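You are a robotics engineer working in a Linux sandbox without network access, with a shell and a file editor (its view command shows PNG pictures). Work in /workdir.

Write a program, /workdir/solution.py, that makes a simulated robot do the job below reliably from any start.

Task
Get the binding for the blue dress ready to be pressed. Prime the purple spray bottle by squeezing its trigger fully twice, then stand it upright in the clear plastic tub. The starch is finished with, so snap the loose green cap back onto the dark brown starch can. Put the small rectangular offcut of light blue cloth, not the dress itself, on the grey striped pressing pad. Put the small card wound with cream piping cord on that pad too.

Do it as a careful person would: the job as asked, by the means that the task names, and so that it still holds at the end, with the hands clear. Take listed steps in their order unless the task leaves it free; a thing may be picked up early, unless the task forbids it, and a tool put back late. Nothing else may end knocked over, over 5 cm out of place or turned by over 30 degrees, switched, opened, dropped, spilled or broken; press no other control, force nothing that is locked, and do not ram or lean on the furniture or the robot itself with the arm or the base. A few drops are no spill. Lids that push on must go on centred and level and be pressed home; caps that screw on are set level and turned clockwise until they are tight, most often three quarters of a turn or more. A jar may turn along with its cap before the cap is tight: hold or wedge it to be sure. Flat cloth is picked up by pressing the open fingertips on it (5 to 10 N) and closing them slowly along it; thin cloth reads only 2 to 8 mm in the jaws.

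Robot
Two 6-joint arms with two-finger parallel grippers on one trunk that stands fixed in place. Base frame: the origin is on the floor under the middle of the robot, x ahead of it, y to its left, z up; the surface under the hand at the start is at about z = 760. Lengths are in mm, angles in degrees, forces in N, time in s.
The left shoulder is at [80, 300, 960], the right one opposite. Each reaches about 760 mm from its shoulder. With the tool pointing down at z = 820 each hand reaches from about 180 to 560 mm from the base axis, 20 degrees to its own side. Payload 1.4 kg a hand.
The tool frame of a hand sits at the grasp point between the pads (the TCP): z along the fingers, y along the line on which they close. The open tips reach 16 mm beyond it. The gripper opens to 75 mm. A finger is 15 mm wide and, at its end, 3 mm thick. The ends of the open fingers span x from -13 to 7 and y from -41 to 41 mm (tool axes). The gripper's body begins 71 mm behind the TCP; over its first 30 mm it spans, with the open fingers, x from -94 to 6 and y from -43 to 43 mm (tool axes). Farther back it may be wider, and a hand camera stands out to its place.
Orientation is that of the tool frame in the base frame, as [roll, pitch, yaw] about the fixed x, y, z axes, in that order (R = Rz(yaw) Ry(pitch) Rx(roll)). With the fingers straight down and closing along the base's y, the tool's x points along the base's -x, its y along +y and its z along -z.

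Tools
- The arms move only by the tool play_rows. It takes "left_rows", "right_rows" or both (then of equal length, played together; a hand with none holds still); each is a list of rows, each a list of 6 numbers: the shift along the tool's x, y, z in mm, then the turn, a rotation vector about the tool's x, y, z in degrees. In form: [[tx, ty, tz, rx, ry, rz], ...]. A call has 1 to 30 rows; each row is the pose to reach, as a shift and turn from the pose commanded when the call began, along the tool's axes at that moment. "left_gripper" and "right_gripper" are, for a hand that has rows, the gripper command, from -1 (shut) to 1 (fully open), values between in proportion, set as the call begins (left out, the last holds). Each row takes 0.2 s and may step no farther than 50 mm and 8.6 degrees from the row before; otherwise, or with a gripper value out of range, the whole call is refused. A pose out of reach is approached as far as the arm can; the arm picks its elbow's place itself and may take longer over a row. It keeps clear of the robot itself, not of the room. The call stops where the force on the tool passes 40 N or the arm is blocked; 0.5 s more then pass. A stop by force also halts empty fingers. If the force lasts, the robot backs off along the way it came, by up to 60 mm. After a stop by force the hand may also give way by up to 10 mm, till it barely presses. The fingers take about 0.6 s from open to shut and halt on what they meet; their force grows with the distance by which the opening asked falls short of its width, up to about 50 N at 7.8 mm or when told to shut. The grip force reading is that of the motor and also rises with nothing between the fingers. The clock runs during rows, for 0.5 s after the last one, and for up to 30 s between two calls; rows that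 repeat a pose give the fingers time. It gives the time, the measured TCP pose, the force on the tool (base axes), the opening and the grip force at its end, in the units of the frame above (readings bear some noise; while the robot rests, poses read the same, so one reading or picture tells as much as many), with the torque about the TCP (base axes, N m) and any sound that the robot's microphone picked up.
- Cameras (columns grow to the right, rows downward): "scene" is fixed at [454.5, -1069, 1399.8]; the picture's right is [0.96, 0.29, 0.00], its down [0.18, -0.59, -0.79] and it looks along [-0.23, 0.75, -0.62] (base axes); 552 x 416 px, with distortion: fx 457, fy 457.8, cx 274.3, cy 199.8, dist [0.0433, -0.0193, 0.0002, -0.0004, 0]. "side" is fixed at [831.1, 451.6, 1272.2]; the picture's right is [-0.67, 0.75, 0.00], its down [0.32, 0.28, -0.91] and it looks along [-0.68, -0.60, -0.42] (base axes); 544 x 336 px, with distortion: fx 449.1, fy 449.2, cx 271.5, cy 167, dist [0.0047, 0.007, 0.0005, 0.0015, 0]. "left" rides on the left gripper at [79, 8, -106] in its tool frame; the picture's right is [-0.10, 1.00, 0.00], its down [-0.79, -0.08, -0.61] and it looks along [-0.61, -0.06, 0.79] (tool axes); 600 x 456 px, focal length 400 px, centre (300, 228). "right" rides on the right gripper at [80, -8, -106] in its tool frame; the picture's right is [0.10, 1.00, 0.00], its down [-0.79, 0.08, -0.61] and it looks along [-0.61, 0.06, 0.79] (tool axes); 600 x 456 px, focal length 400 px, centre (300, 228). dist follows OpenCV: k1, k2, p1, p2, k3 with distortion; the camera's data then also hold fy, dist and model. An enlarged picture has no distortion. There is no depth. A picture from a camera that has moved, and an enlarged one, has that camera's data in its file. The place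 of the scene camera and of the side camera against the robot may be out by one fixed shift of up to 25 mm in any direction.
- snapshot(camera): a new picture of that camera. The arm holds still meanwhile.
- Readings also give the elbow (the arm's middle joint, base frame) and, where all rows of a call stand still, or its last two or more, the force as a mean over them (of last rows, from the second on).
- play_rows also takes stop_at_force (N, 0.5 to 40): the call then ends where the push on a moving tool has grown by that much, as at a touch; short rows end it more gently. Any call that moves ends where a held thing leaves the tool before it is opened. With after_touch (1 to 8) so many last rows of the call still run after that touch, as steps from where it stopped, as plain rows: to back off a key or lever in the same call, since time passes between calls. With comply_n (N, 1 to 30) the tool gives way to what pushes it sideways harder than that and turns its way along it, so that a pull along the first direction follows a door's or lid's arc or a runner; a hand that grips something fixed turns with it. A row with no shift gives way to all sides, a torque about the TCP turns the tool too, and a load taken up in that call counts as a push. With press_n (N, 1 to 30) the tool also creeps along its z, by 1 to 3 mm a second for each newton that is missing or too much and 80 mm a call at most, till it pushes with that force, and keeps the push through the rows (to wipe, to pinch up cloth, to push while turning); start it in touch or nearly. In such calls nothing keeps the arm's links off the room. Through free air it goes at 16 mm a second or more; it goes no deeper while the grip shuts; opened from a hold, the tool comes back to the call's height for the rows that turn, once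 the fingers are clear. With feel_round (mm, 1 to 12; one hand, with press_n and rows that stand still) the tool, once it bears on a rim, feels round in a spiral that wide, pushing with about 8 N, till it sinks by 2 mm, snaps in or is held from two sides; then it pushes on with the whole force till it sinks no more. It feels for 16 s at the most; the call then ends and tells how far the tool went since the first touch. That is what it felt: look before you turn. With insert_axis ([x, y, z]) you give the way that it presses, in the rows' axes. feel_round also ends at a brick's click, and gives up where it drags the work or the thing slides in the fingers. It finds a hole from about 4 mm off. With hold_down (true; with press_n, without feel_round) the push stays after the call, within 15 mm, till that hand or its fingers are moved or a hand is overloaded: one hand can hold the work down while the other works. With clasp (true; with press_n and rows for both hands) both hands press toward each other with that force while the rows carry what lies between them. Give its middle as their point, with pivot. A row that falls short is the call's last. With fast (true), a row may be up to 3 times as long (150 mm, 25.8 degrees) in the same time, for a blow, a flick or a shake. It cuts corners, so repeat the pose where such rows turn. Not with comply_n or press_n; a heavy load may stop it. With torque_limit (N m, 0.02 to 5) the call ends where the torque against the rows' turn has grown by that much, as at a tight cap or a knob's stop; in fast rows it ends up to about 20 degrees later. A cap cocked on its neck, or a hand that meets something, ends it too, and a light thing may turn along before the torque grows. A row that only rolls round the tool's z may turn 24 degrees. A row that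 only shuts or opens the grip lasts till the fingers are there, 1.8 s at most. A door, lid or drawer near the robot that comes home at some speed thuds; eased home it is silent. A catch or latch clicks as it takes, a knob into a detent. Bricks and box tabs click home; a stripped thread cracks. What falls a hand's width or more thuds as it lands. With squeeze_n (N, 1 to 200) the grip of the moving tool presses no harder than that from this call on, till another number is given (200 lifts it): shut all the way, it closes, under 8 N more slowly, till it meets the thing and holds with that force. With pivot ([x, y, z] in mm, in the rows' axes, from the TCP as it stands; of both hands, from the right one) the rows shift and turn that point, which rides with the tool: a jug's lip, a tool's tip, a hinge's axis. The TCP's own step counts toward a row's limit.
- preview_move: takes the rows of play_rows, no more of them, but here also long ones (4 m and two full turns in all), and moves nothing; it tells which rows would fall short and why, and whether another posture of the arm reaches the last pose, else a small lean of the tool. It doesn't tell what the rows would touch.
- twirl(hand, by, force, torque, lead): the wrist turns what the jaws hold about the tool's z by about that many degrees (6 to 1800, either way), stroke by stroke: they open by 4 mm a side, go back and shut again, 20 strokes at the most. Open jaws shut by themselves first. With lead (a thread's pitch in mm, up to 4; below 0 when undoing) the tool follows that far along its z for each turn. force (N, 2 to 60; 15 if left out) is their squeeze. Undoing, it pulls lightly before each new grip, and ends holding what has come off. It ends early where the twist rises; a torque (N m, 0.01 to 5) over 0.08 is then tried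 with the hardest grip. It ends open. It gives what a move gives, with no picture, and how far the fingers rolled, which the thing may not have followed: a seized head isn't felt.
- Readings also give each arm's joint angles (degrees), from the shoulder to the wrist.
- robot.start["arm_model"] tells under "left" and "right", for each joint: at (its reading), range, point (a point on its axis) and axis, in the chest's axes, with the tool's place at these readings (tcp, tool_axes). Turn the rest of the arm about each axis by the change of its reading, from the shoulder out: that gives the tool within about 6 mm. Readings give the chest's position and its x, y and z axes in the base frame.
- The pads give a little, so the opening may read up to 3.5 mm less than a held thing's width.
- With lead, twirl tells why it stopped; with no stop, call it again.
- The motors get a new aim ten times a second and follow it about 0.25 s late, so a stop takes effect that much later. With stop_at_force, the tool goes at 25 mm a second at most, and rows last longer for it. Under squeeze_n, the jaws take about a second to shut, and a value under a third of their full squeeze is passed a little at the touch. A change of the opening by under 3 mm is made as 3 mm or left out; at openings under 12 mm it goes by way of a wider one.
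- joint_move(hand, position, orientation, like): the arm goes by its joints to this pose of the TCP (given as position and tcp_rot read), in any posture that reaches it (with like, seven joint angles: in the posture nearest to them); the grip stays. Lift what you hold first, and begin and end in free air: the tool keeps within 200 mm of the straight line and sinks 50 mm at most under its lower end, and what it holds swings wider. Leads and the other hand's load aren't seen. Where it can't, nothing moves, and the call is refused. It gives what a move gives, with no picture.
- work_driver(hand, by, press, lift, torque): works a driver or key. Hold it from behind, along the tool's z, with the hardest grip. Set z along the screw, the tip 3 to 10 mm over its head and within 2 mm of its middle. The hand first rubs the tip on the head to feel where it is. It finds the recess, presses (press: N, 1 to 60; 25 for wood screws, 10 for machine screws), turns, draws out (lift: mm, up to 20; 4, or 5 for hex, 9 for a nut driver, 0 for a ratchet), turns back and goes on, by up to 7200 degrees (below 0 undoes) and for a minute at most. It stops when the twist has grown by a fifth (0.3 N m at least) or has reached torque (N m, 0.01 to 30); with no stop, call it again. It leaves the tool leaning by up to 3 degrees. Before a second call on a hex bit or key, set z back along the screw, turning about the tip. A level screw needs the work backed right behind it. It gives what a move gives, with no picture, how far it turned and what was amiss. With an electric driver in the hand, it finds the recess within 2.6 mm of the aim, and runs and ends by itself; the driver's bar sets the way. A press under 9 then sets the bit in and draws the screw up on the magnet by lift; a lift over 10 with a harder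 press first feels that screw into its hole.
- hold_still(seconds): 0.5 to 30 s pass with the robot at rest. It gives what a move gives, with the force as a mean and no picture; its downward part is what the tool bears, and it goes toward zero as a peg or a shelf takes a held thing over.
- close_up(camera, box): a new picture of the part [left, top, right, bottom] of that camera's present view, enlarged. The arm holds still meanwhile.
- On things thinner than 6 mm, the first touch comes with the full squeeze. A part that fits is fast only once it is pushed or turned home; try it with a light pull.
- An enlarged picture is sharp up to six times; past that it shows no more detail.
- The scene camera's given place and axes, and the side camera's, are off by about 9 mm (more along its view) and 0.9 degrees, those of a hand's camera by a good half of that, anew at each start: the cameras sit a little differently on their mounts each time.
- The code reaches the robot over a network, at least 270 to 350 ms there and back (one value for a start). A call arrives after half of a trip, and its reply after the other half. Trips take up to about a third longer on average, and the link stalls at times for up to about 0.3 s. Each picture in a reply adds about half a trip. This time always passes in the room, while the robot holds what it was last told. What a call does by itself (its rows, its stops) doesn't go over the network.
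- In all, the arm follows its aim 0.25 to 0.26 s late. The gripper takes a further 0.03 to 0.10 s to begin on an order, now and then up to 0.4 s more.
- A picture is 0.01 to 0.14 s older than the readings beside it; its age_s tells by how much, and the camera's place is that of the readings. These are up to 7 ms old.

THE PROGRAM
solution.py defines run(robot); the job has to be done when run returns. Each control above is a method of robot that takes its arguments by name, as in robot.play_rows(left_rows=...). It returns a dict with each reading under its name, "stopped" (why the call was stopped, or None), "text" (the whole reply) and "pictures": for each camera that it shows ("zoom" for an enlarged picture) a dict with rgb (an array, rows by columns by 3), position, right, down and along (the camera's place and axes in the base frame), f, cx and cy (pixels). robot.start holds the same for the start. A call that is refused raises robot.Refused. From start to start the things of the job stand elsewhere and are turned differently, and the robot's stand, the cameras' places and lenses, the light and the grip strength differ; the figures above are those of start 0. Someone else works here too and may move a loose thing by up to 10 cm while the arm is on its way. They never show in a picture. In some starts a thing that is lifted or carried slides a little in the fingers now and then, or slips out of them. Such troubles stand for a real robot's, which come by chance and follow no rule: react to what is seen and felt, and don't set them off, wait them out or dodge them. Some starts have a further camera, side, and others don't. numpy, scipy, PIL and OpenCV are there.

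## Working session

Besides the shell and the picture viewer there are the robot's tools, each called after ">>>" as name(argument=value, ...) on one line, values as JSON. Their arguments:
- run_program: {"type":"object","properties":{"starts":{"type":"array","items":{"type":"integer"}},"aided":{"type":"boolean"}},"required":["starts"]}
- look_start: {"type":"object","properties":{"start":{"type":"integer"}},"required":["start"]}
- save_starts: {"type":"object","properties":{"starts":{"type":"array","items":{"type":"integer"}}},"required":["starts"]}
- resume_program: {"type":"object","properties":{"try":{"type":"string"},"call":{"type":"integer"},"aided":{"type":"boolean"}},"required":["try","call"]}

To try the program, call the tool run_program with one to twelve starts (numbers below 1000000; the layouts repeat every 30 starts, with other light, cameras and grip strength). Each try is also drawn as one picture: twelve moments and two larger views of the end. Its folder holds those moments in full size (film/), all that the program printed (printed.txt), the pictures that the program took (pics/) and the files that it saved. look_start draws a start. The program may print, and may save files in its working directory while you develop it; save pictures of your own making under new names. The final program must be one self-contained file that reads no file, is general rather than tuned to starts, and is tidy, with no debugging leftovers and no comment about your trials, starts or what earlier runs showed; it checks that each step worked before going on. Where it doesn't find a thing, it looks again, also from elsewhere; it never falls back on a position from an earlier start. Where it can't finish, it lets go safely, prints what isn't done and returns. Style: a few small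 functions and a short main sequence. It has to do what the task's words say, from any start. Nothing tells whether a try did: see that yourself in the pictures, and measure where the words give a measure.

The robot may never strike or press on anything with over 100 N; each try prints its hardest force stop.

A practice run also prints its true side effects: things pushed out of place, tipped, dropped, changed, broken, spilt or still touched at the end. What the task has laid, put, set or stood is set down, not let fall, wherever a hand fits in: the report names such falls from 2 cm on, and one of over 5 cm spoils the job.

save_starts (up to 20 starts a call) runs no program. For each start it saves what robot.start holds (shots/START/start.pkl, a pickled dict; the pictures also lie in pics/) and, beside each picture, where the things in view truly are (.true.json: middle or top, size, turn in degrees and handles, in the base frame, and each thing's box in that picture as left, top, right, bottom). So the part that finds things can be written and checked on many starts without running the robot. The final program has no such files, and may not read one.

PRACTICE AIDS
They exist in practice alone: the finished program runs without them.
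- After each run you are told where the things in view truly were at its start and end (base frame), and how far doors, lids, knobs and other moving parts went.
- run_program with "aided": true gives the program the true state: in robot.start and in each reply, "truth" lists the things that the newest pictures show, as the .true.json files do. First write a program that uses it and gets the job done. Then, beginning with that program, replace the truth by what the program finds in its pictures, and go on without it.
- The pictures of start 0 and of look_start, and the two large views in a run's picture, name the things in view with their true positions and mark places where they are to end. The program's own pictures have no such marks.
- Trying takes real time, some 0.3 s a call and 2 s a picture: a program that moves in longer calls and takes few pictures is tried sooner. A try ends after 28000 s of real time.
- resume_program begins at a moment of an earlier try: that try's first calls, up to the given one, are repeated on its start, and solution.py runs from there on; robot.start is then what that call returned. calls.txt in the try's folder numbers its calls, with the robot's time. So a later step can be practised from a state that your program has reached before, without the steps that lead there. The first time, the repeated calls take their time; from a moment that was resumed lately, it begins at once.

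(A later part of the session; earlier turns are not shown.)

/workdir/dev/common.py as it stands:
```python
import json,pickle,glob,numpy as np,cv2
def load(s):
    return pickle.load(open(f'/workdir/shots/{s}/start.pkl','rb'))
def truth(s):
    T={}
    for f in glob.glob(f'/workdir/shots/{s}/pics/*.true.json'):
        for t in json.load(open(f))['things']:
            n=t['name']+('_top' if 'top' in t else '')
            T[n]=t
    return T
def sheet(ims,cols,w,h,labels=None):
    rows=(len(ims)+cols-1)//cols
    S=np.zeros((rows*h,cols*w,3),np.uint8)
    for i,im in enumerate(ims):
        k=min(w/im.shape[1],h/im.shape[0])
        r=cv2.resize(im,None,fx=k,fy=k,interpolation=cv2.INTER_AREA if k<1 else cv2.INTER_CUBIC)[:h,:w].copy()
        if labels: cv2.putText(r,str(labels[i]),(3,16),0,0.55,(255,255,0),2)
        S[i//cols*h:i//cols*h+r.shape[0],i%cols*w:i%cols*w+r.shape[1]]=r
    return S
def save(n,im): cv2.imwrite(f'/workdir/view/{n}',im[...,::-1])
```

View /workdir/view/scene1.png

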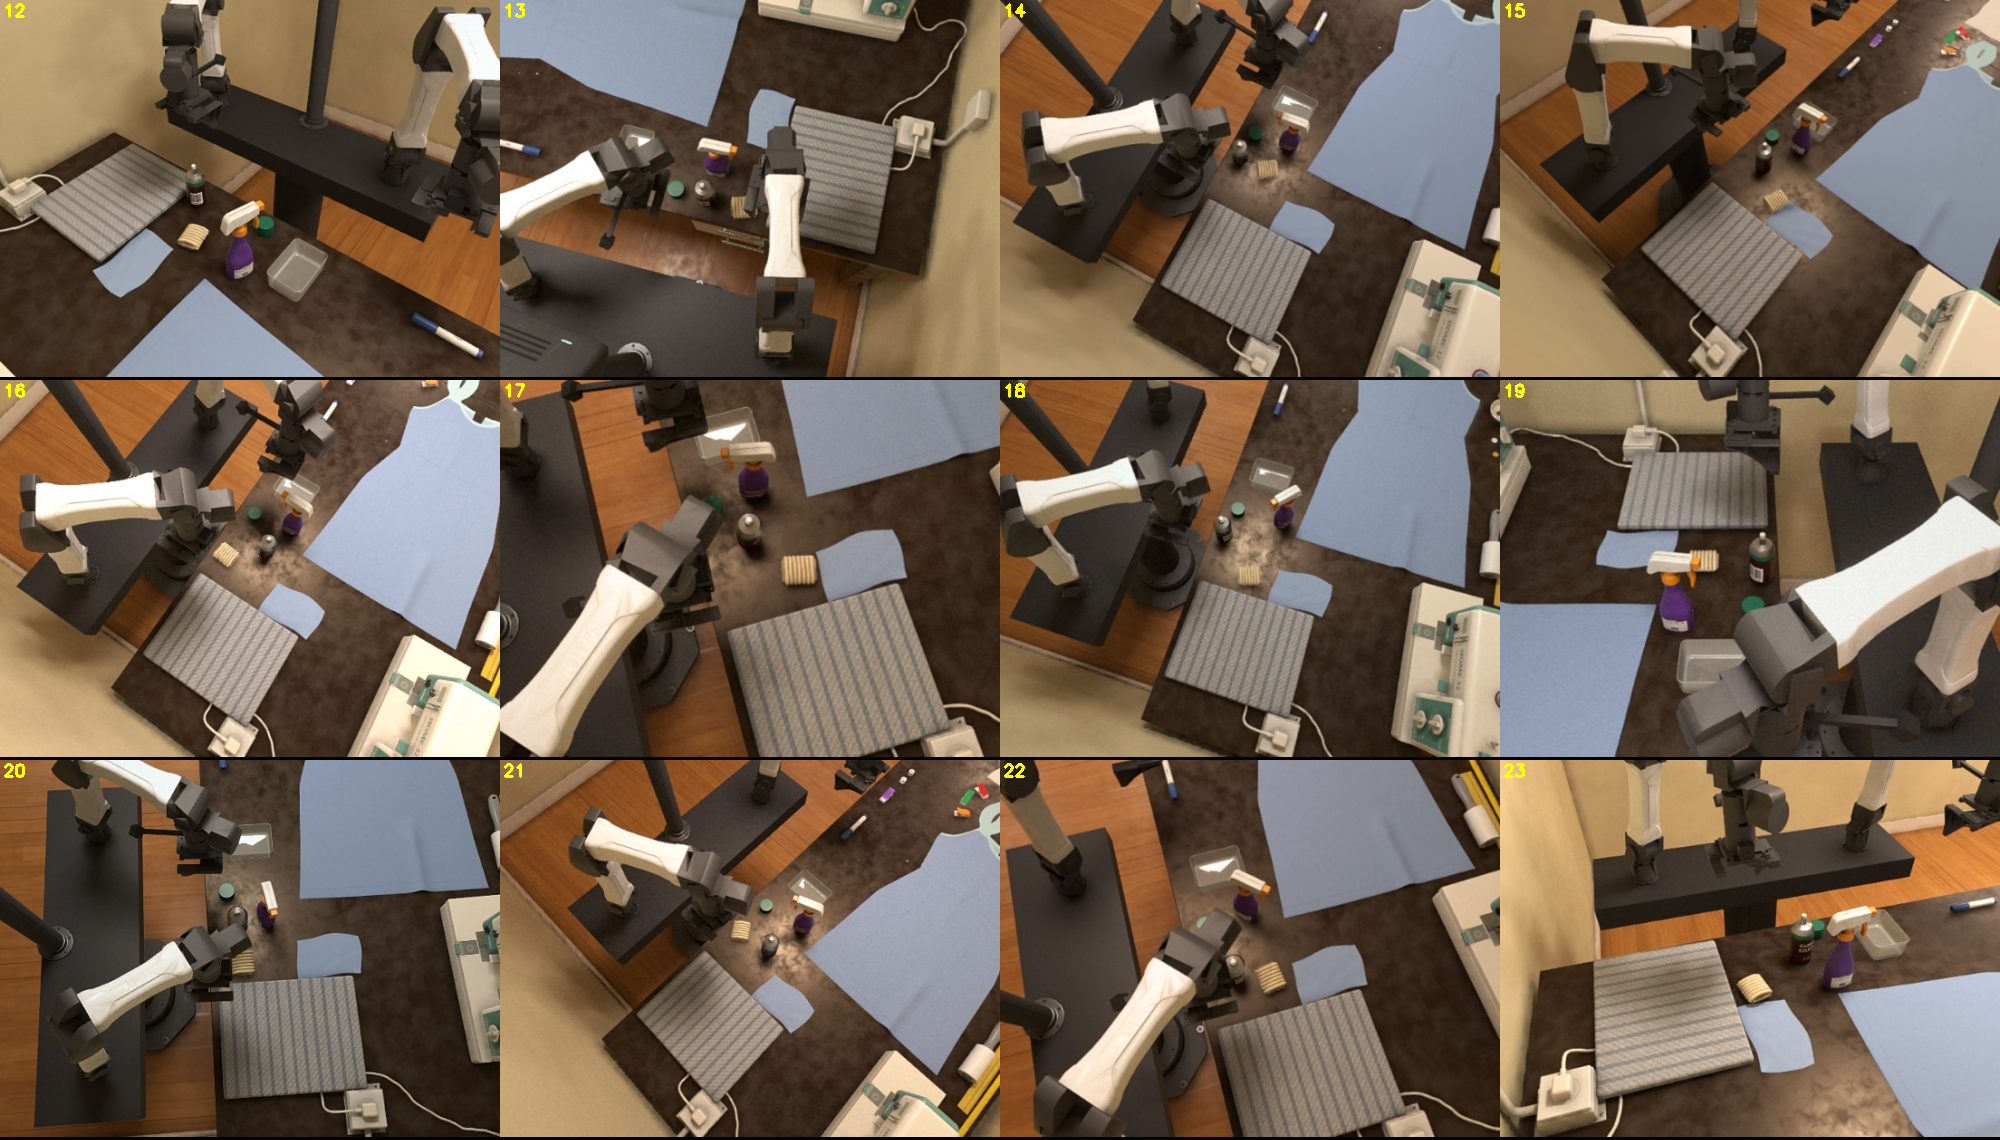

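View /workdir/view/scene2.png

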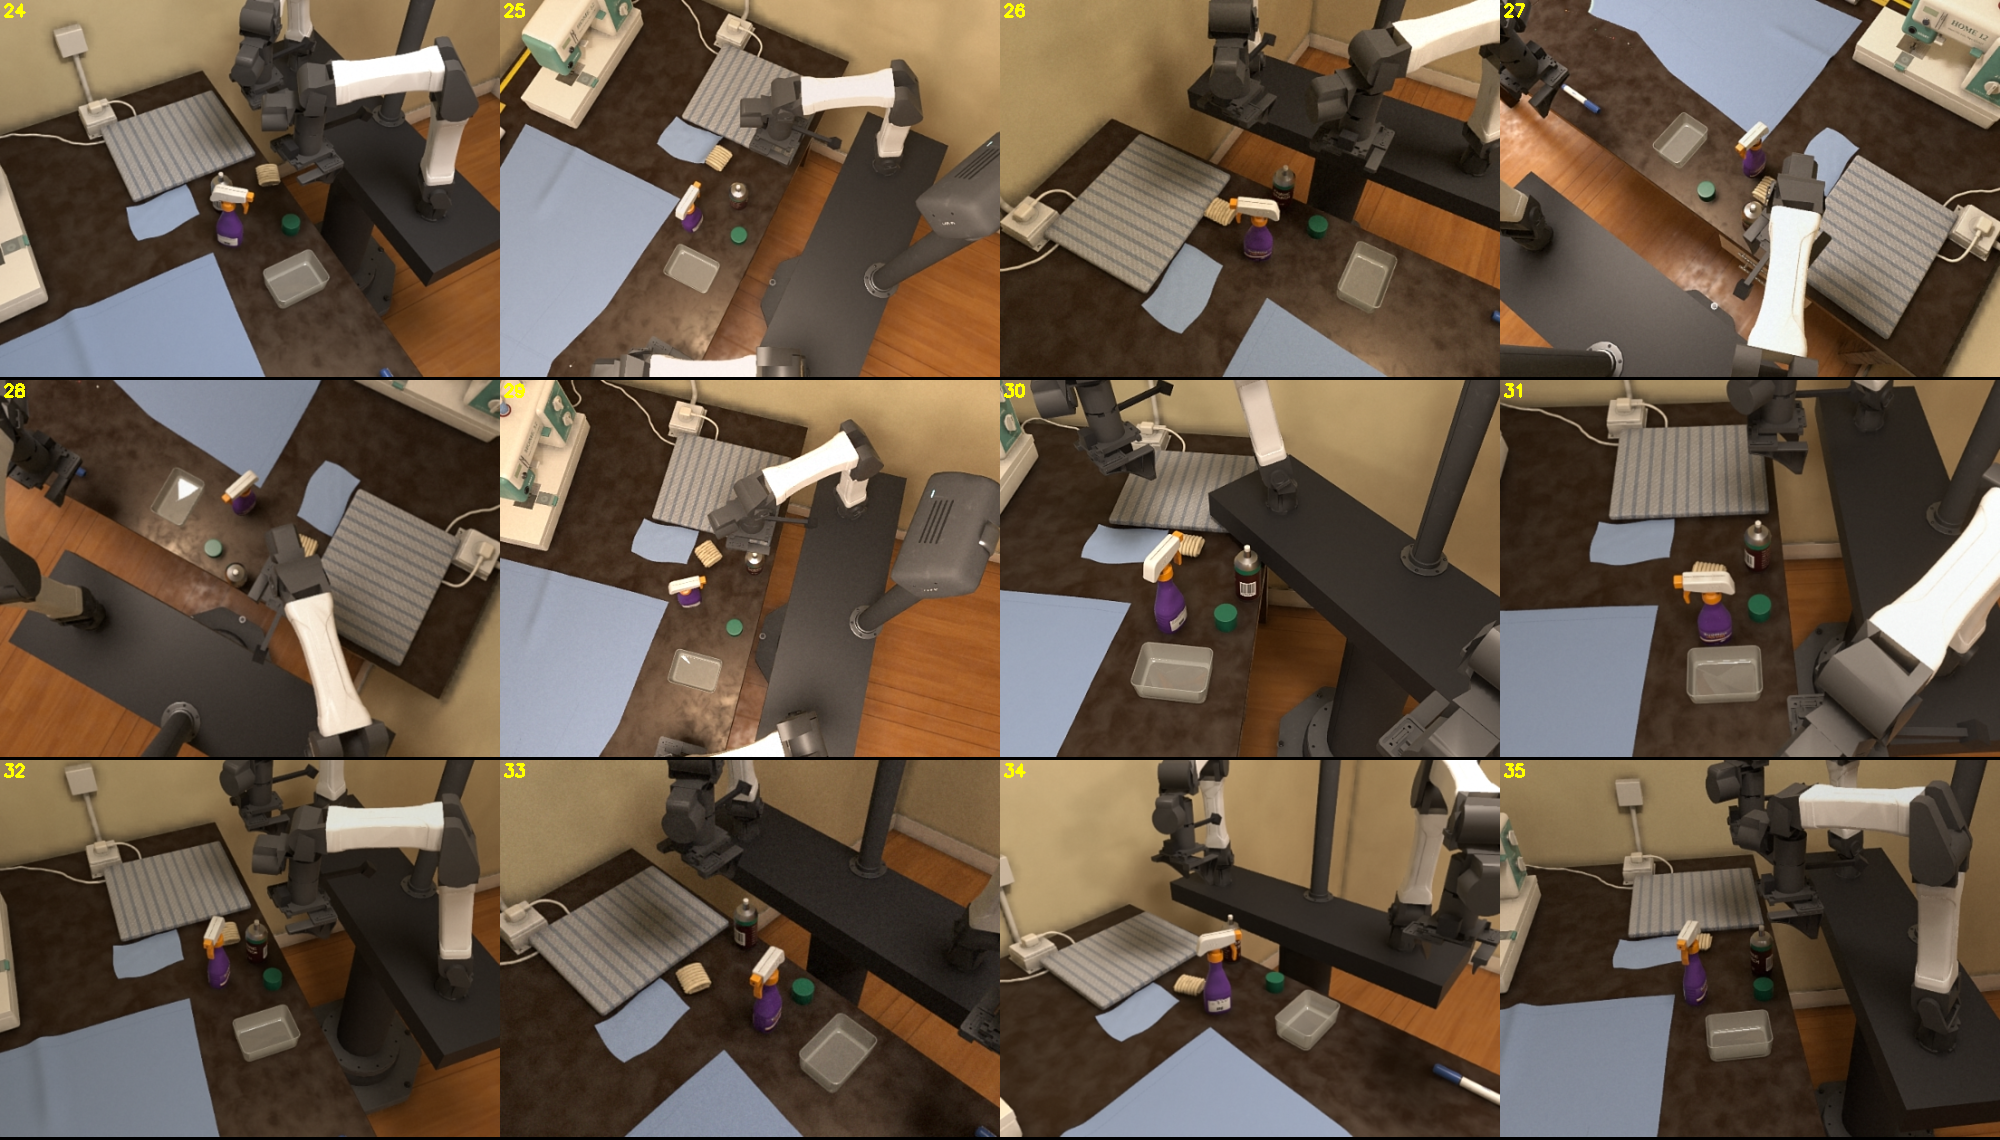

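```bash
cd /workdir; cat > solution.py <<'E'
import numpy as np, cv2, pickle
def proj(p,X):
    d=np.array(X,float)-p['position']; z=d@p['along']
    return np.array([p['cx']+p['f']*(d@p['right'])/z,p['cy']+p['f']*(d@p['down'])/z]),z
def run(robot):
    S=robot.start
    T={t['name']:t for t in S['truth'] if 'centre' in t} if isinstance(S['truth'],list) else None
    print(S['truth'])
    out=[]
    for cam in ['scene','side']:
        p=S['pictures'][cam]
        b=np.array(T['small spray bottle']['centre'])
        for X,r in [(b,120),(b+[0,0,60],65),(T['starch can']['centre'],90),(T['card of piping cord']['centre'],60),(np.array(S['right_position'])+[0,0,70],150)]:
            u,z=proj(p,X); h=r*p['f']/z
            try:
                R=robot.close_up(camera=cam,box=[int(max(0,u[0]-h)),int(max(0,u[1]-h)),int(u[0]+h),int(u[1]+h)])
                print(R['text'],R['pictures']['zoom']['rgb'].shape); out.append(R)
            except Exception as e: print(e)
    pickle.dump(out,open('zooms.pkl','wb'))
E
```

```text
(no output)
```

>>> run_program(starts=[0], aided=true)

```text
start 0: the program ran to its end; ended at 4 s after 10 calls; force stops 0; side effects: none; picture: runs/003_start0/film.png
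truly, at the start (base frame, mm): small spray bottle middle [378.0, -247.0, 861.0], turned 22.0 degrees; small spray bottle trigger middle [350.0, -258.0, 918.0], turned to -0.0 degrees (shut 0.0, open 20.0); notions tub top [453.0, -127.0, 764.0], turned -49.0 degrees; starch can middle [223.0, -211.0, 823.0], turned 21.0 degrees; blue offcut middle [355.0, -501.0, 761.0], its own corners [[251.0, -482.0, 761.0], [372.0, -596.0, 767.0], [451.0, -527.0, 760.0], [330.0, -411.0, 760.0]], 100% lying open; pressing pad top [122.0, -560.0, 781.0], turned -45.0 degrees; card of piping cord middle [250.0, -399.0, 775.0], turned 129.0 degrees; spray button middle [223.0, -211.0, 891.0], slid to -0.0 (shut 0.0, open 2.0); starch can cap middle [304.0, -177.0, 777.0], turned -135.0 degrees; notions tub middle [453.0, -127.0, 785.0], turned -45.0 degrees; pressing pad middle [122.0, -560.0, 772.0], turned -45.0 degrees; marker pen middle [636.0, 142.0, 769.0], turned -135.0 degrees
truly, at the end (base frame, mm): small spray bottle middle [378.0, -247.0, 861.0], turned 22.0 degrees; small spray bottle trigger middle [350.0, -258.0, 918.0], turned to -0.0 degrees (shut 0.0, open 20.0); notions tub top [453.0, -127.0, 764.0], turned -49.0 degrees; starch can middle [223.0, -211.0, 823.0], turned 21.0 degrees; blue offcut middle [355.0, -501.0, 761.0], its own corners [[251.0, -482.0, 761.0], [372.0, -596.0, 767.0], [451.0, -527.0, 760.0], [330.0, -411.0, 760.0]], 100% lying open; pressing pad top [122.0, -560.0, 781.0], turned -45.0 degrees; card of piping cord middle [250.0, -399.0, 775.0], turned 129.0 degrees; spray button middle [223.0, -211.0, 891.0], slid to -0.0 (shut 0.0, open 2.0); starch can cap middle [304.0, -177.0, 777.0], turned -135.0 degrees; notions tub middle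 [453.0, -127.0, 785.0], turned -45.0 degrees; pressing pad middle [122.0, -560.0, 772.0], turned -45.0 degrees; marker pen middle [636.0, 142.0, 769.0], turned -135.0 degrees
truly, parts that move: small spray bottle trigger turns from 0 (shut) to 20 (open) degrees: -0 at the start, -0 to -0 on the way, -0 at the end; spray button slides from 0 (shut) to 2 (open) mm: -0 at the start, -0 to -0 on the way, -0 at the end
', 'centre': [378.0, -247.0, 861.0], 'size': [98.0, 47.0, 202.0], 'yaw': 22.0, 'tilt': 0, 'foot_top_z': [760.0, 962.0]}, {'name': 'small spray bottle trigger', 'centre': [350.0, -258.0, 918.0], 'handles': [[344.0, -261.0, 912.0]], 'moves': 'turns', 'axis': [0.37, -0.93, 0.0], 'pivot': [354.0, -257.0, 940.0], 'now': -0.0, 'shut_open': [0.0, 20.0]}, {'name': 'notions tub', 'top': [453.0, -127.0, 764.0], 'size': [110.0, 72.0], 'yaw': -49.0}, {'name': 'starch can', 'centre': [223.0, -211.0, 823.0], 'size': [52.0, 52.0, 126.0], 'yaw': 21.0, 'tilt': 0, 'foot_top_z': [760.0, 886.0]}, {'name': 'blue offcut', 'centre': [355.0, -501.0, 761.0], 'corners': [[372.0, -596.0, 767.0], [451.0, -527.0, 760.0], [330.0, -411.0, 760.0], [251.0, -482.0, 761.0]], 'top_z': 767.0, 'own_corners': [[251.0, -482.0, 761.0], [372.0, -596.0, 767.0], [451.0, -527.0, 760.0], [330.0, -411.0, 760.0]], 'lies_open': 1.0}, {'name': 'pressing pad', 'top': [122.0, -560.0, 781.0], 'size': [340.0, 270.0], 'yaw': -45.0}, {'name': 'card of piping cord', 'centre': [250.0, -399.0, 775.0], 'size': [70.0, 60.0, 30.0], 'yaw': 129.0, 'tilt': 0, 'foot_top_z': [760.0, 790.0]}, {'name': 'spray button', 'centre': [223.0, -211.0, 891.0], 'handles': [[223.0, -211.0, 896.0]], 'moves': 'slides', 'axis': [0.0, 0.0, -1.0], 'now': -0.0, 'shut_open': [0.0, 2.0]}, {'name': 'starch can cap', 'centre': [304.0, -177.0,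 777.0], 'size': [45.0, 45.0, 34.0], 'yaw': -135.0, 'tilt': 0, 'foot_top_z': [760.0, 794.0]}, {'name': 'notions tub', 'centre': [453.0, -127.0, 785.0], 'size': [130.0, 90.0, 50.0], 'yaw': -45.0, 'tilt': 0, 'foot_top_z': [760.0, 810.0]}, {'name': 'pressing pad', 'centre': [122.0, -560.0, 772.0], 'size': [360.0, 290.0, 18.0], 'yaw': -45.0, 'tilt': 1, 'foot_top_z': [760.0, 785.0]}, {'name': 'marker pen', 'centre': [636.0, 142.0, 769.0], 'size': [135.0, 20.0, 18.0], 'yaw': -135.0, 'tilt': 0, 'foot_top_z': [760.0, 778.0]}]
3.70 times; it has an f, cx and cy of its own (417, 552, 3)
6.54 times; it has an f, cx and cy of its own (417, 552, 3)
5.37 times; it has an f, cx and cy of its own (417, 552, 3)
7.09 times; it has an f, cx and cy of its own (417, 552, 3)
2.95 times; it has an f, cx and cy of its own (417, 552, 3)
2.80 times; it has an f, cx and cy of its own (333, 544, 3)
5.04 times; it has an f, cx and cy of its own (333, 544, 3)
4.16 times; it has an f, cx and cy of its own (333, 544, 3)
6.93 times; it has an f, cx and cy of its own (333, 544, 3)
2.52 times; it has an f, cx and cy of its own (333, 544, 3)
```

```bash
cd /workdir; ls -R runs | head -60; cat runs/003_start0/calls.txt; cd dev; python3 -c "
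from common import *
Z=pickle.load(open('../runs/003_start0/zooms.pkl','rb'))
print({k:(v if k!='pictures' else {a:{c:d for c,d in b.items() if c!='rgb'} for a,b in v.items()}) for k,v in Z[0].items() if k!='truth'})
save('z.png',sheet([z['pictures']['zoom']['rgb'] for z in Z],4,500,380))
"
```

```text
runs:
003_start0

runs/003_start0:
calls.txt
film
film.png
pics
printed.txt
solution.py
zooms.pkl

runs/003_start0/film:
00_0s.png
01_0s.png
02_0s.png
03_0s.png
04_0s.png
05_0s.png
06_4s.png
07_4s.png
08_4s.png
09_4s.png
10_4s.png
11_4s.png

runs/003_start0/pics:
000_left.json
000_left.png
000_right.json
000_right.png
000_scene.json
000_scene.png
000_side.json
000_side.png
001_zoom.json
001_zoom.png
002_zoom.json
002_zoom.png
003_zoom.json
003_zoom.png
004_zoom.json
004_zoom.png
005_zoom.json
005_zoom.png
006_zoom.json
006_zoom.png
007_zoom.json
007_zoom.png
008_zoom.json
008_zoom.png
009_zoom.json
009_zoom.png
010_zoom.json
010_zoom.png
1 0.2 s close_up
2 0.6 s close_up
3 1.1 s close_up
4 1.5 s close_up
5 2.0 s close_up
6 2.4 s close_up
7 2.9 s close_up
8 3.3 s close_up
9 3.7 s close_up
10 4.2 s close_up
{'stopped': None, 'text': '3.70 times; it has an f, cx and cy of its own', '3.70 times; it has an f, cx and cy of its own': '', 'pictures': {'zoom': {'position': array([  454.5, -1069. ,  1399.8]), 'right': array([0.9565, 0.2918, 0.    ]), 'down': array([ 0.1804, -0.5913, -0.786 ]), 'along': array([-0.2293,  0.7518, -0.6182]), 'f': 1692.3, 'cx': -12.9, 'cy': 342.3, 'age_s': 0.067}}}
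```

View /workdir/view/z.png

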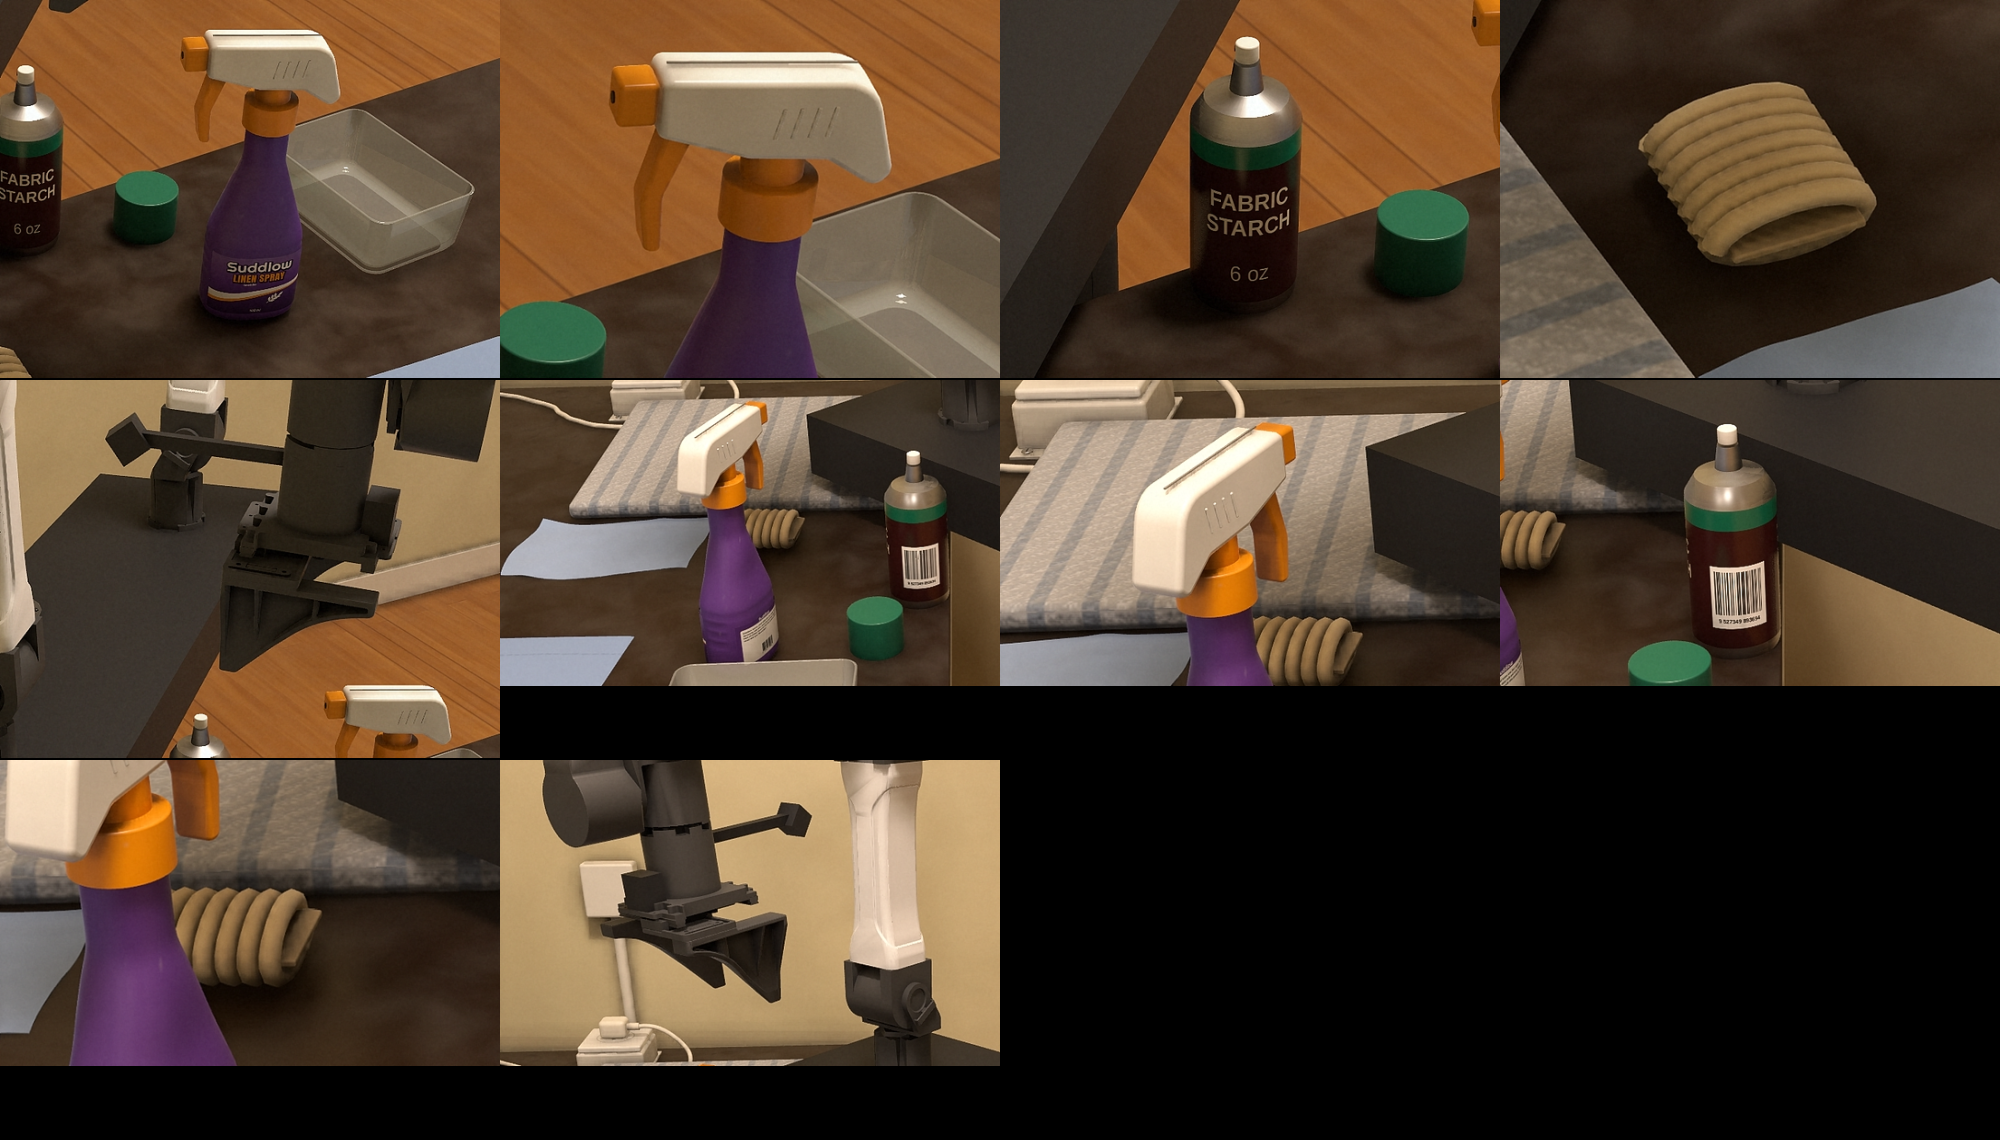

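```bash
cd /workdir; cat > dev/kin0.py <<'E'
from common import *
from scipy.spatial.transform import Rotation as Rot
for s in [0,1,5]:
  d=load(s)
  for h in ['left','right']:
    m=d['arm_model'][h]
    q0=np.array([0,0,0,90,90,90,0.])
    P=[np.array(p) for p in m['point']]+[np.array(m['tcp'])]; A=[np.array(a) for a in m['axis']]+list(np.array(m['tool_axes']))
    for i in range(7):
        if i==2: continue
        R=Rot.from_rotvec(A[i]/np.linalg.norm(A[i])*np.radians(q0[i]-m['at'][i])).as_matrix()
        for j in range(i+1,8): P[j]=P[i]+R@(P[j]-P[i])
        for j in range(i+1,10): A[j]=R@A[j]
    print(h,[list(np.round(p,1).tolist()) for p in P],[np.round(a,3).tolist() for a in A], d['chest position'],d['chest axes'])
E
cd dev; python3 kin0.py; cd ..; cat > solution.py <<'E'
import numpy as np, time
def run(robot):
    def show(n,R,t):
        print('==',n,round(time.time()-t,2),list(R.get('pictures',{})),[k for k in R]); print(R['text'])
    t=time.time(); R=robot.play_rows(right_rows=[[-20,0,0,0,0,0],[-40,0,0,0,0,0]]); show('rows',R,t)
    t=time.time(); R=robot.hold_still(seconds=1); show('still',R,t)
    t=time.time(); R=robot.joint_move(hand='right',position=[400,-250,950],orientation=[180,0,180]); show('jm',R,t)
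    t=time.time(); R=robot.preview_move(right_rows=[[-300,0,0,0,0,0]]); show('pv',R,t)
    t=time.time(); R=robot.snapshot(camera='right'); show('snap',R,t)
    t=time.time(); R=robot.play_rows(right_rows=[[0,0,0,0,0,0]],right_gripper=-1); show('rows',R,t)
    t=time.time(); R=robot.snapshot(camera='right'); show('snap',R,t)
    t=time.time(); R=robot.play_rows(right_rows=[[0,0,10*i,0,0,0] for i in range(1,20)],stop_at_force=6); show('rows',R,t)
    t=time.time(); R=robot.close_up(camera='right',box=[200,100,400,250]); show('snap',R,t)
E
```

```text
left [[60.0, 300.0, -40.9], [80.0, 300.0, 0.0], [80.0, 300.0, 0.0], [80.0, 299.9, 264.0], [325.0, 300.0, 324.0], [364.5, 300.0, 250.0], [325.1, 300.0, 214.7], [281.0, 300.0, 83.7]] [[0.0, 0.0, -1.0], [-0.0, 1.0, 0.0], [0.0, 0.0, 0.0], [-0.0, 1.0, -0.0], [-0.0, 1.0, -0.0], [1.0, 0.0, 0.0], [-0.0, 0.0, 1.0], [-1.0, -0.0, -0.0], [-0.0, 1.0, -0.0], [0.0, -0.0, -1.0]] [-0.0, 0.1, 960.0] [[1.0, 0.0002, 0.0], [-0.0002, 1.0, 0.0], [0.0, 0.0, 1.0]]
right [[60.0, -300.0, -40.9], [80.0, -300.0, 0.0], [80.0, -300.0, 0.0], [80.0, -299.9, 264.0], [325.0, -300.0, 324.0], [364.4, -300.0, 250.0], [325.0, -300.1, 214.7], [281.0, -300.1, 83.7]] [[0.0, 0.0, 1.0], [0.0, 1.0, 0.0], [0.0, 0.0, 0.0], [0.0, 1.0, 0.0], [0.0, 1.0, 0.0], [-1.0, 0.0, -0.0], [0.0, -0.0, -1.0], [-1.0, 0.0, -0.0], [0.0, 1.0, -0.0], [0.0, -0.0, -1.0]] [-0.0, 0.1, 960.0] [[1.0, 0.0002, 0.0], [-0.0002, 1.0, 0.0], [0.0, 0.0, 1.0]]
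left [[60.0, 300.0, -40.9], [80.0, 300.0, 0.0], [80.0, 300.0, 0.0], [80.0, 300.0, 263.9], [325.0, 300.0, 324.0], [364.5, 300.0, 250.0], [325.0, 300.0, 214.7], [281.1, 300.0, 83.7]] [[0.0, 0.0, -1.0], [0.0, 1.0, 0.0], [0.0, 0.0, 0.0], [0.0, 1.0, 0.0], [0.0, 1.0, 0.0], [1.0, -0.0, 0.0], [-0.0, 0.0, 1.0], [-1.0, 0.0, -0.0], [0.0, 1.0, -0.0], [0.0, -0.0, -1.0]] [-0.1, 0.2, 959.8] [[1.0, -0.0002, 0.0], [0.0002, 1.0, 0.0], [0.0, 0.0, 1.0]]
right [[60.0, -300.0, -40.9], [80.0, -300.0, 0.0], [80.0, -300.0, 0.0], [80.0, -299.9, 264.0], [325.0, -300.0, 324.0], [364.5, -300.0, 250.0], [325.0, -300.0, 214.7], [281.0, -299.9, 83.7]] [[0.0, 0.0, 1.0], [-0.0, 1.0, 0.0], [0.0, 0.0, 0.0], [-0.0, 1.0, -0.0], [-0.0, 1.0, -0.0], [-1.0, -0.0, 0.0], [-0.0, 0.0, -1.0], [-1.0, -0.0, 0.0], [-0.0, 1.0, 0.0], [-0.0, 0.0, -1.0]] [-0.1, 0.2, 959.8] [[1.0, -0.0002, 0.0], [0.0002, 1.0, 0.0], [0.0, 0.0, 1.0]]
left [[60.0, 300.0, -40.9], [80.0, 300.0, 0.0], [80.0, 300.0, 0.0], [79.9, 300.0, 264.0], [325.0, 300.0, 324.0], [364.5, 300.0, 250.0], [325.0, 299.9, 214.7], [281.0, 300.0, 83.6]] [[0.0, 0.0, -1.0], [0.0, 1.0, 0.0], [0.0, 0.0, 0.0], [0.0, 1.0, -0.0], [0.0, 1.0, -0.0], [1.0, -0.0, -0.0], [0.0, 0.0, 1.0], [-1.0, 0.0, 0.0], [0.0, 1.0, -0.0], [-0.0, -0.0, -1.0]] [-0.2, 0.0, 959.8] [[1.0, -0.0002, 0.0], [0.0002, 1.0, 0.0], [0.0, 0.0, 1.0]]
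right [[60.0, -300.0, -40.9], [80.0, -300.0, 0.0], [80.0, -300.0, 0.0], [80.0, -300.0, 264.0], [325.0, -299.9, 324.0], [364.5, -300.0, 250.1], [325.0, -300.0, 214.7], [281.0, -300.0, 83.8]] [[0.0, 0.0, 1.0], [-0.0, 1.0, 0.0], [0.0, 0.0, 0.0], [-0.0, 1.0, -0.0], [-0.0, 1.0, -0.0], [-1.0, -0.0, -0.0], [0.0, 0.0, -1.0], [-1.0, -0.0, -0.0], [-0.0, 1.0, 0.0], [0.0, 0.0, -1.0]] [-0.2, 0.0, 959.8] [[1.0, -0.0002, 0.0], [0.0002, 1.0, 0.0], [0.0, 0.0, 1.0]]
```

>>> run_program(starts=[3])

```text
start 3: the program ran to its end; ended at 16 s after 9 calls; force stops 0; side effects: pressing pad is still touched; picture: runs/004_start3/film.png
truly, at the start (base frame, mm): small spray bottle middle [395.0, 80.0, 861.0], turned -165.0 degrees; small spray bottle trigger middle [424.0, 88.0, 918.0], turned to -0.0 degrees (shut 0.0, open 20.0); notions tub top [360.0, 230.0, 764.0], turned -4.0 degrees; starch can middle [264.0, -100.0, 823.0], turned -30.0 degrees; blue offcut middle [555.0, -104.0, 761.0], its own corners [[468.0, -164.0, 761.0], [635.0, -159.0, 767.0], [641.0, -54.0, 760.0], [474.0, -57.0, 760.0]], 100% lying open; pressing pad top [433.0, -310.0, 781.0], turned 0.0 degrees; card of piping cord middle [424.0, -101.0, 775.0], turned -110.0 degrees; spray button middle [264.0, -100.0, 891.0], slid to -0.0 (shut 0.0, open 2.0); starch can cap middle [290.0, 90.0, 777.0], turned -90.0 degrees; notions tub middle [360.0, 230.0, 785.0], turned 0.0 degrees; pressing pad middle [433.0, -310.0, 772.0], turned 0.0 degrees
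truly, at the end (base frame, mm): small spray bottle middle [395.0, 80.0, 861.0], turned -165.0 degrees; small spray bottle trigger middle [424.0, 88.0, 918.0], turned to -0.0 degrees (shut 0.0, open 20.0); notions tub top [360.0, 230.0, 764.0], turned -4.0 degrees; starch can middle [264.0, -100.0, 823.0], turned -30.0 degrees; blue offcut middle [555.0, -104.0, 761.0], its own corners [[468.0, -164.0, 761.0], [635.0, -159.0, 767.0], [641.0, -54.0, 760.0], [474.0, -57.0, 760.0]], 100% lying open; pressing pad top [432.0, -310.0, 781.0], turned 0.0 degrees; card of piping cord middle [424.0, -101.0, 775.0], turned -110.0 degrees; pressing pad middle [432.0, -310.0, 772.0], turned 0.0 degrees; starch can cap middle [290.0, 90.0, 777.0], turned -90.0 degrees; spray button middle [264.0, -100.0, 891.0], slid to -0.0 (shut 0.0, open 2.0); notions tub middle [360.0, 230.0, 785.0], turned 0.0 degrees; sewing machine plug middle [600.0, -500.0, 809.0], turned -90.0 degrees; sewing machine cord middle [771.0, -496.0, 769.0]
truly, parts that move: small spray bottle trigger turns from 0 (shut) to 20 (open) degrees: -0 at the start, -0 to -0 on the way, -0 at the end; spray button slides from 0 (shut) to 2 (open) mm: -0 at the start, -0 to -0 on the way, -0 at the end
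oints allow a turn about the tool's z of", 'chest position', 'chest axes', 'pictures']
clock: 6.9
left_position: [309.4, 125.3, 997.8]
left_tcp_rot: [-179.8, 0.2, 179.9]
left_contact_force: [0.8, 0.1, 0.2]
left_mean force: [-0.23, 0.12, -0.06]
left_torque: [0.04, -0.02, 0.02]
left_grip_width: 74.9
left_grip_force: 0.0
left_joint angles: [30.7, 15.2, 0.0, 83.2, 81.3, 89.9, 30.6]
left_elbow: [137.0, 254.0, 1215.0]
right_position: [401.7, -250.8, 953.7]
right_tcp_rot: [179.9, 1.0, 179.7]
right_contact_force: [0.0, 0.3, 1.4]
right_mean force: [-0.1, 0.05, 1.23]
right_torque: [-0.03, 0.01, 0.06]
right_grip_width: 0.0
right_grip_force: 45.8
right_joint angles: [7.2, 25.2, 0.0, 79.5, 74.3, 90.0, 7.6]
right_elbow: [190.9, -283.0, 1199.0]
right joints allow a turn about the tool's z of: [110.0, -130.0]
chest position: [-0.1, 0.0, 960.0]
chest axes: [[1.0, 0.0, 0.0], [0.0, 1.0, 0.0], [0.0, 0.0, 1.0]]
== snap 1.26 ['right'] ['stopped', 'text', 'taken', 'pictures']
taken
== rows 9.48 [] ['stopped', 'text', 'clock', 'left_position', 'left_tcp_rot', 'left_contact_force', 'left_torque', 'left_grip_width', 'left_grip_force', 'left_joint angles', 'left_elbow', 'right_position', 'right_tcp_rot', 'right_contact_force', 'right_torque', 'right_grip_width', 'right_grip_force', 'right_joint angles', 'right_elbow', "right joints allow a turn about the tool's z of", 'chest position', 'chest axes', 'stopped in row 17 (right hand)', 'pictures']
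clock: 15.0
left_position: [309.4, 125.3, 997.9]
left_tcp_rot: [-179.8, 0.2, 179.9]
left_contact_force: [-0.6, -0.8, 0.0]
left_torque: [0.0, 0.0, -0.02]
left_grip_width: 74.9
left_grip_force: 0.1
left_joint angles: [30.7, 15.2, 0.0, 83.2, 81.3, 89.9, 30.6]
left_elbow: [137.0, 254.0, 1215.0]
right_position: [402.5, -250.6, 795.3]
right_tcp_rot: [179.9, 0.9, 179.7]
right_contact_force: [0.3, -0.5, 0.8]
right_torque: [-0.03, -0.02, 0.01]
right_grip_width: 0.0
right_grip_force: 45.9
right_joint angles: [7.3, 35.8, 0.0, 101.0, 42.2, 90.0, 7.5]
right_elbow: [233.1, -277.9, 1173.9]
right joints allow a turn about the tool's z of: [110.0, -130.0]
chest position: [-0.1, 0.0, 960.0]
chest axes: [[1.0, 0.0, 0.0], [0.0, 1.0, 0.0], [0.0, 0.0, 1.0]]
stopped in row 17 (right hand): the force on the tool changed by as much as was asked; the commanded pose now lies on the row's line, as far along as the tool got
== snap 1.59 ['zoom'] ['stopped', 'text', '3.00 times; it has an f, cx and cy of its own', 'pictures']
3.00 times; it has an f, cx and cy of its own
```

```bash
cd /workdir; grep -v -e '^left' -e '^chest' runs/004_start3/printed.txt | cut -c1-200 | head -60; ls runs/004_start3/pics; cd dev; python3 -c "
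from common import *
import glob
save('z.png',sheet([cv2.imread(f)[...,::-1] for f in sorted(glob.glob('../runs/004_start3/pics/*.png')) if 'scene' not in f],3,600,456))
"
```

```text
== rows 1.59 [] ['stopped', 'text', 'clock', 'left_position', 'left_tcp_rot', 'left_contact_force', 'left_torque', 'left_grip_width', 'left_grip_force', 'left_joint angles', 'left_elbow', 'right_posit
clock: 1.3
right_position: [284.0, -115.9, 1030.4]
right_tcp_rot: [179.5, 0.3, 179.9]
right_contact_force: [1.1, 1.5, 1.0]
right_torque: [-0.01, 0.0, -0.01]
right_grip_width: 74.9
right_grip_force: 0.0
right_joint angles: [34.4, 12.3, 0.0, 79.4, 87.8, 89.8, 34.5]
right_elbow: [123.0, -257.0, 1218.2]
right joints allow a turn about the tool's z of: [0.0, 0.0]
== still 1.72 [] ['stopped', 'text', 'clock', 'left_position', 'left_tcp_rot', 'left_contact_force', 'left_mean force', 'left_torque', 'left_grip_width', 'left_grip_force', 'left_joint angles', 'left_
clock: 3.1
right_position: [284.0, -115.8, 1030.4]
right_tcp_rot: [179.5, 0.3, 179.9]
right_contact_force: [-1.8, -0.5, -1.9]
right_mean force: [-2.05, -0.62, -1.2]
right_torque: [0.0, -0.01, 0.01]
right_grip_width: 74.9
right_grip_force: 0.0
right_joint angles: [34.4, 12.3, 0.0, 79.4, 87.8, 89.7, 34.4]
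right_elbow: [123.0, -257.0, 1218.2]
== jm 1.55 [] ['stopped', 'text', 'clock', 'left_position', 'left_tcp_rot', 'left_contact_force', 'left_torque', 'left_grip_width', 'left_grip_force', 'left_joint angles', 'left_elbow', 'right_positio
clock: 4.5
right_position: [402.0, -249.8, 954.5]
right_tcp_rot: [179.8, 1.2, 179.6]
right_contact_force: [-5.0, -1.8, -1.6]
right_torque: [-0.03, -0.02, 0.0]
right_grip_width: 74.9
right_grip_force: 0.0
right_joint angles: [7.4, 25.0, 0.0, 79.5, 74.2, 89.9, 7.8]
right_elbow: [190.9, -283.0, 1199.0]
== pv 0.57 [] ['stopped', 'text', 'right hand would fall short', 'pictures']
right hand would fall short: row 1 (row 1: joint 4 at its end (1 is at the shoulder); short by 224.0 mm and 0.0 degrees; no clear posture reaches the last pose from here)
== snap 1.66 ['right'] ['stopped', 'text', 'taken', 'pictures']
taken
== rows 2.22 [] ['stopped', 'text', 'clock', 'left_position', 'left_tcp_rot', 'left_contact_force', 'left_mean force', 'left_torque', 'left_grip_width', 'left_grip_force', 'left_joint angles', 'left_e
clock: 6.9
right_position: [401.7, -250.8, 953.7]
right_tcp_rot: [179.9, 1.0, 179.7]
right_contact_force: [0.0, 0.3, 1.4]
right_mean force: [-0.1, 0.05, 1.23]
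right_torque: [-0.03, 0.01, 0.06]
right_grip_width: 0.0
right_grip_force: 45.8
right_joint angles: [7.2, 25.2, 0.0, 79.5, 74.3, 90.0, 7.6]
right_elbow: [190.9, -283.0, 1199.0]
right joints allow a turn about the tool's z of: [110.0, -130.0]
== snap 1.26 ['right'] ['stopped', 'text', 'taken', 'pictures']
taken
== rows 9.48 [] ['stopped', 'text', 'clock', 'left_position', 'left_tcp_rot', 'left_contact_force', 'left_torque', 'left_grip_width', 'left_grip_force', 'left_joint angles', 'left_elbow', 'right_posit
clock: 15.0
right_position: [402.5, -250.6, 795.3]
right_tcp_rot: [179.9, 0.9, 179.7]
right_contact_force: [0.3, -0.5, 0.8]
right_torque: [-0.03, -0.02, 0.01]
right_grip_width: 0.0
right_grip_force: 45.9
right_joint angles: [7.3, 35.8, 0.0, 101.0, 42.2, 90.0, 7.5]
right_elbow: [233.1, -277.9, 1173.9]
000_left.json
000_left.png
000_right.json
000_right.png
000_scene.json
000_scene.png
000_side.json
000_side.png
005_right.json
005_right.png
008_right.json
008_right.png
011_zoom.json
011_zoom.png
```

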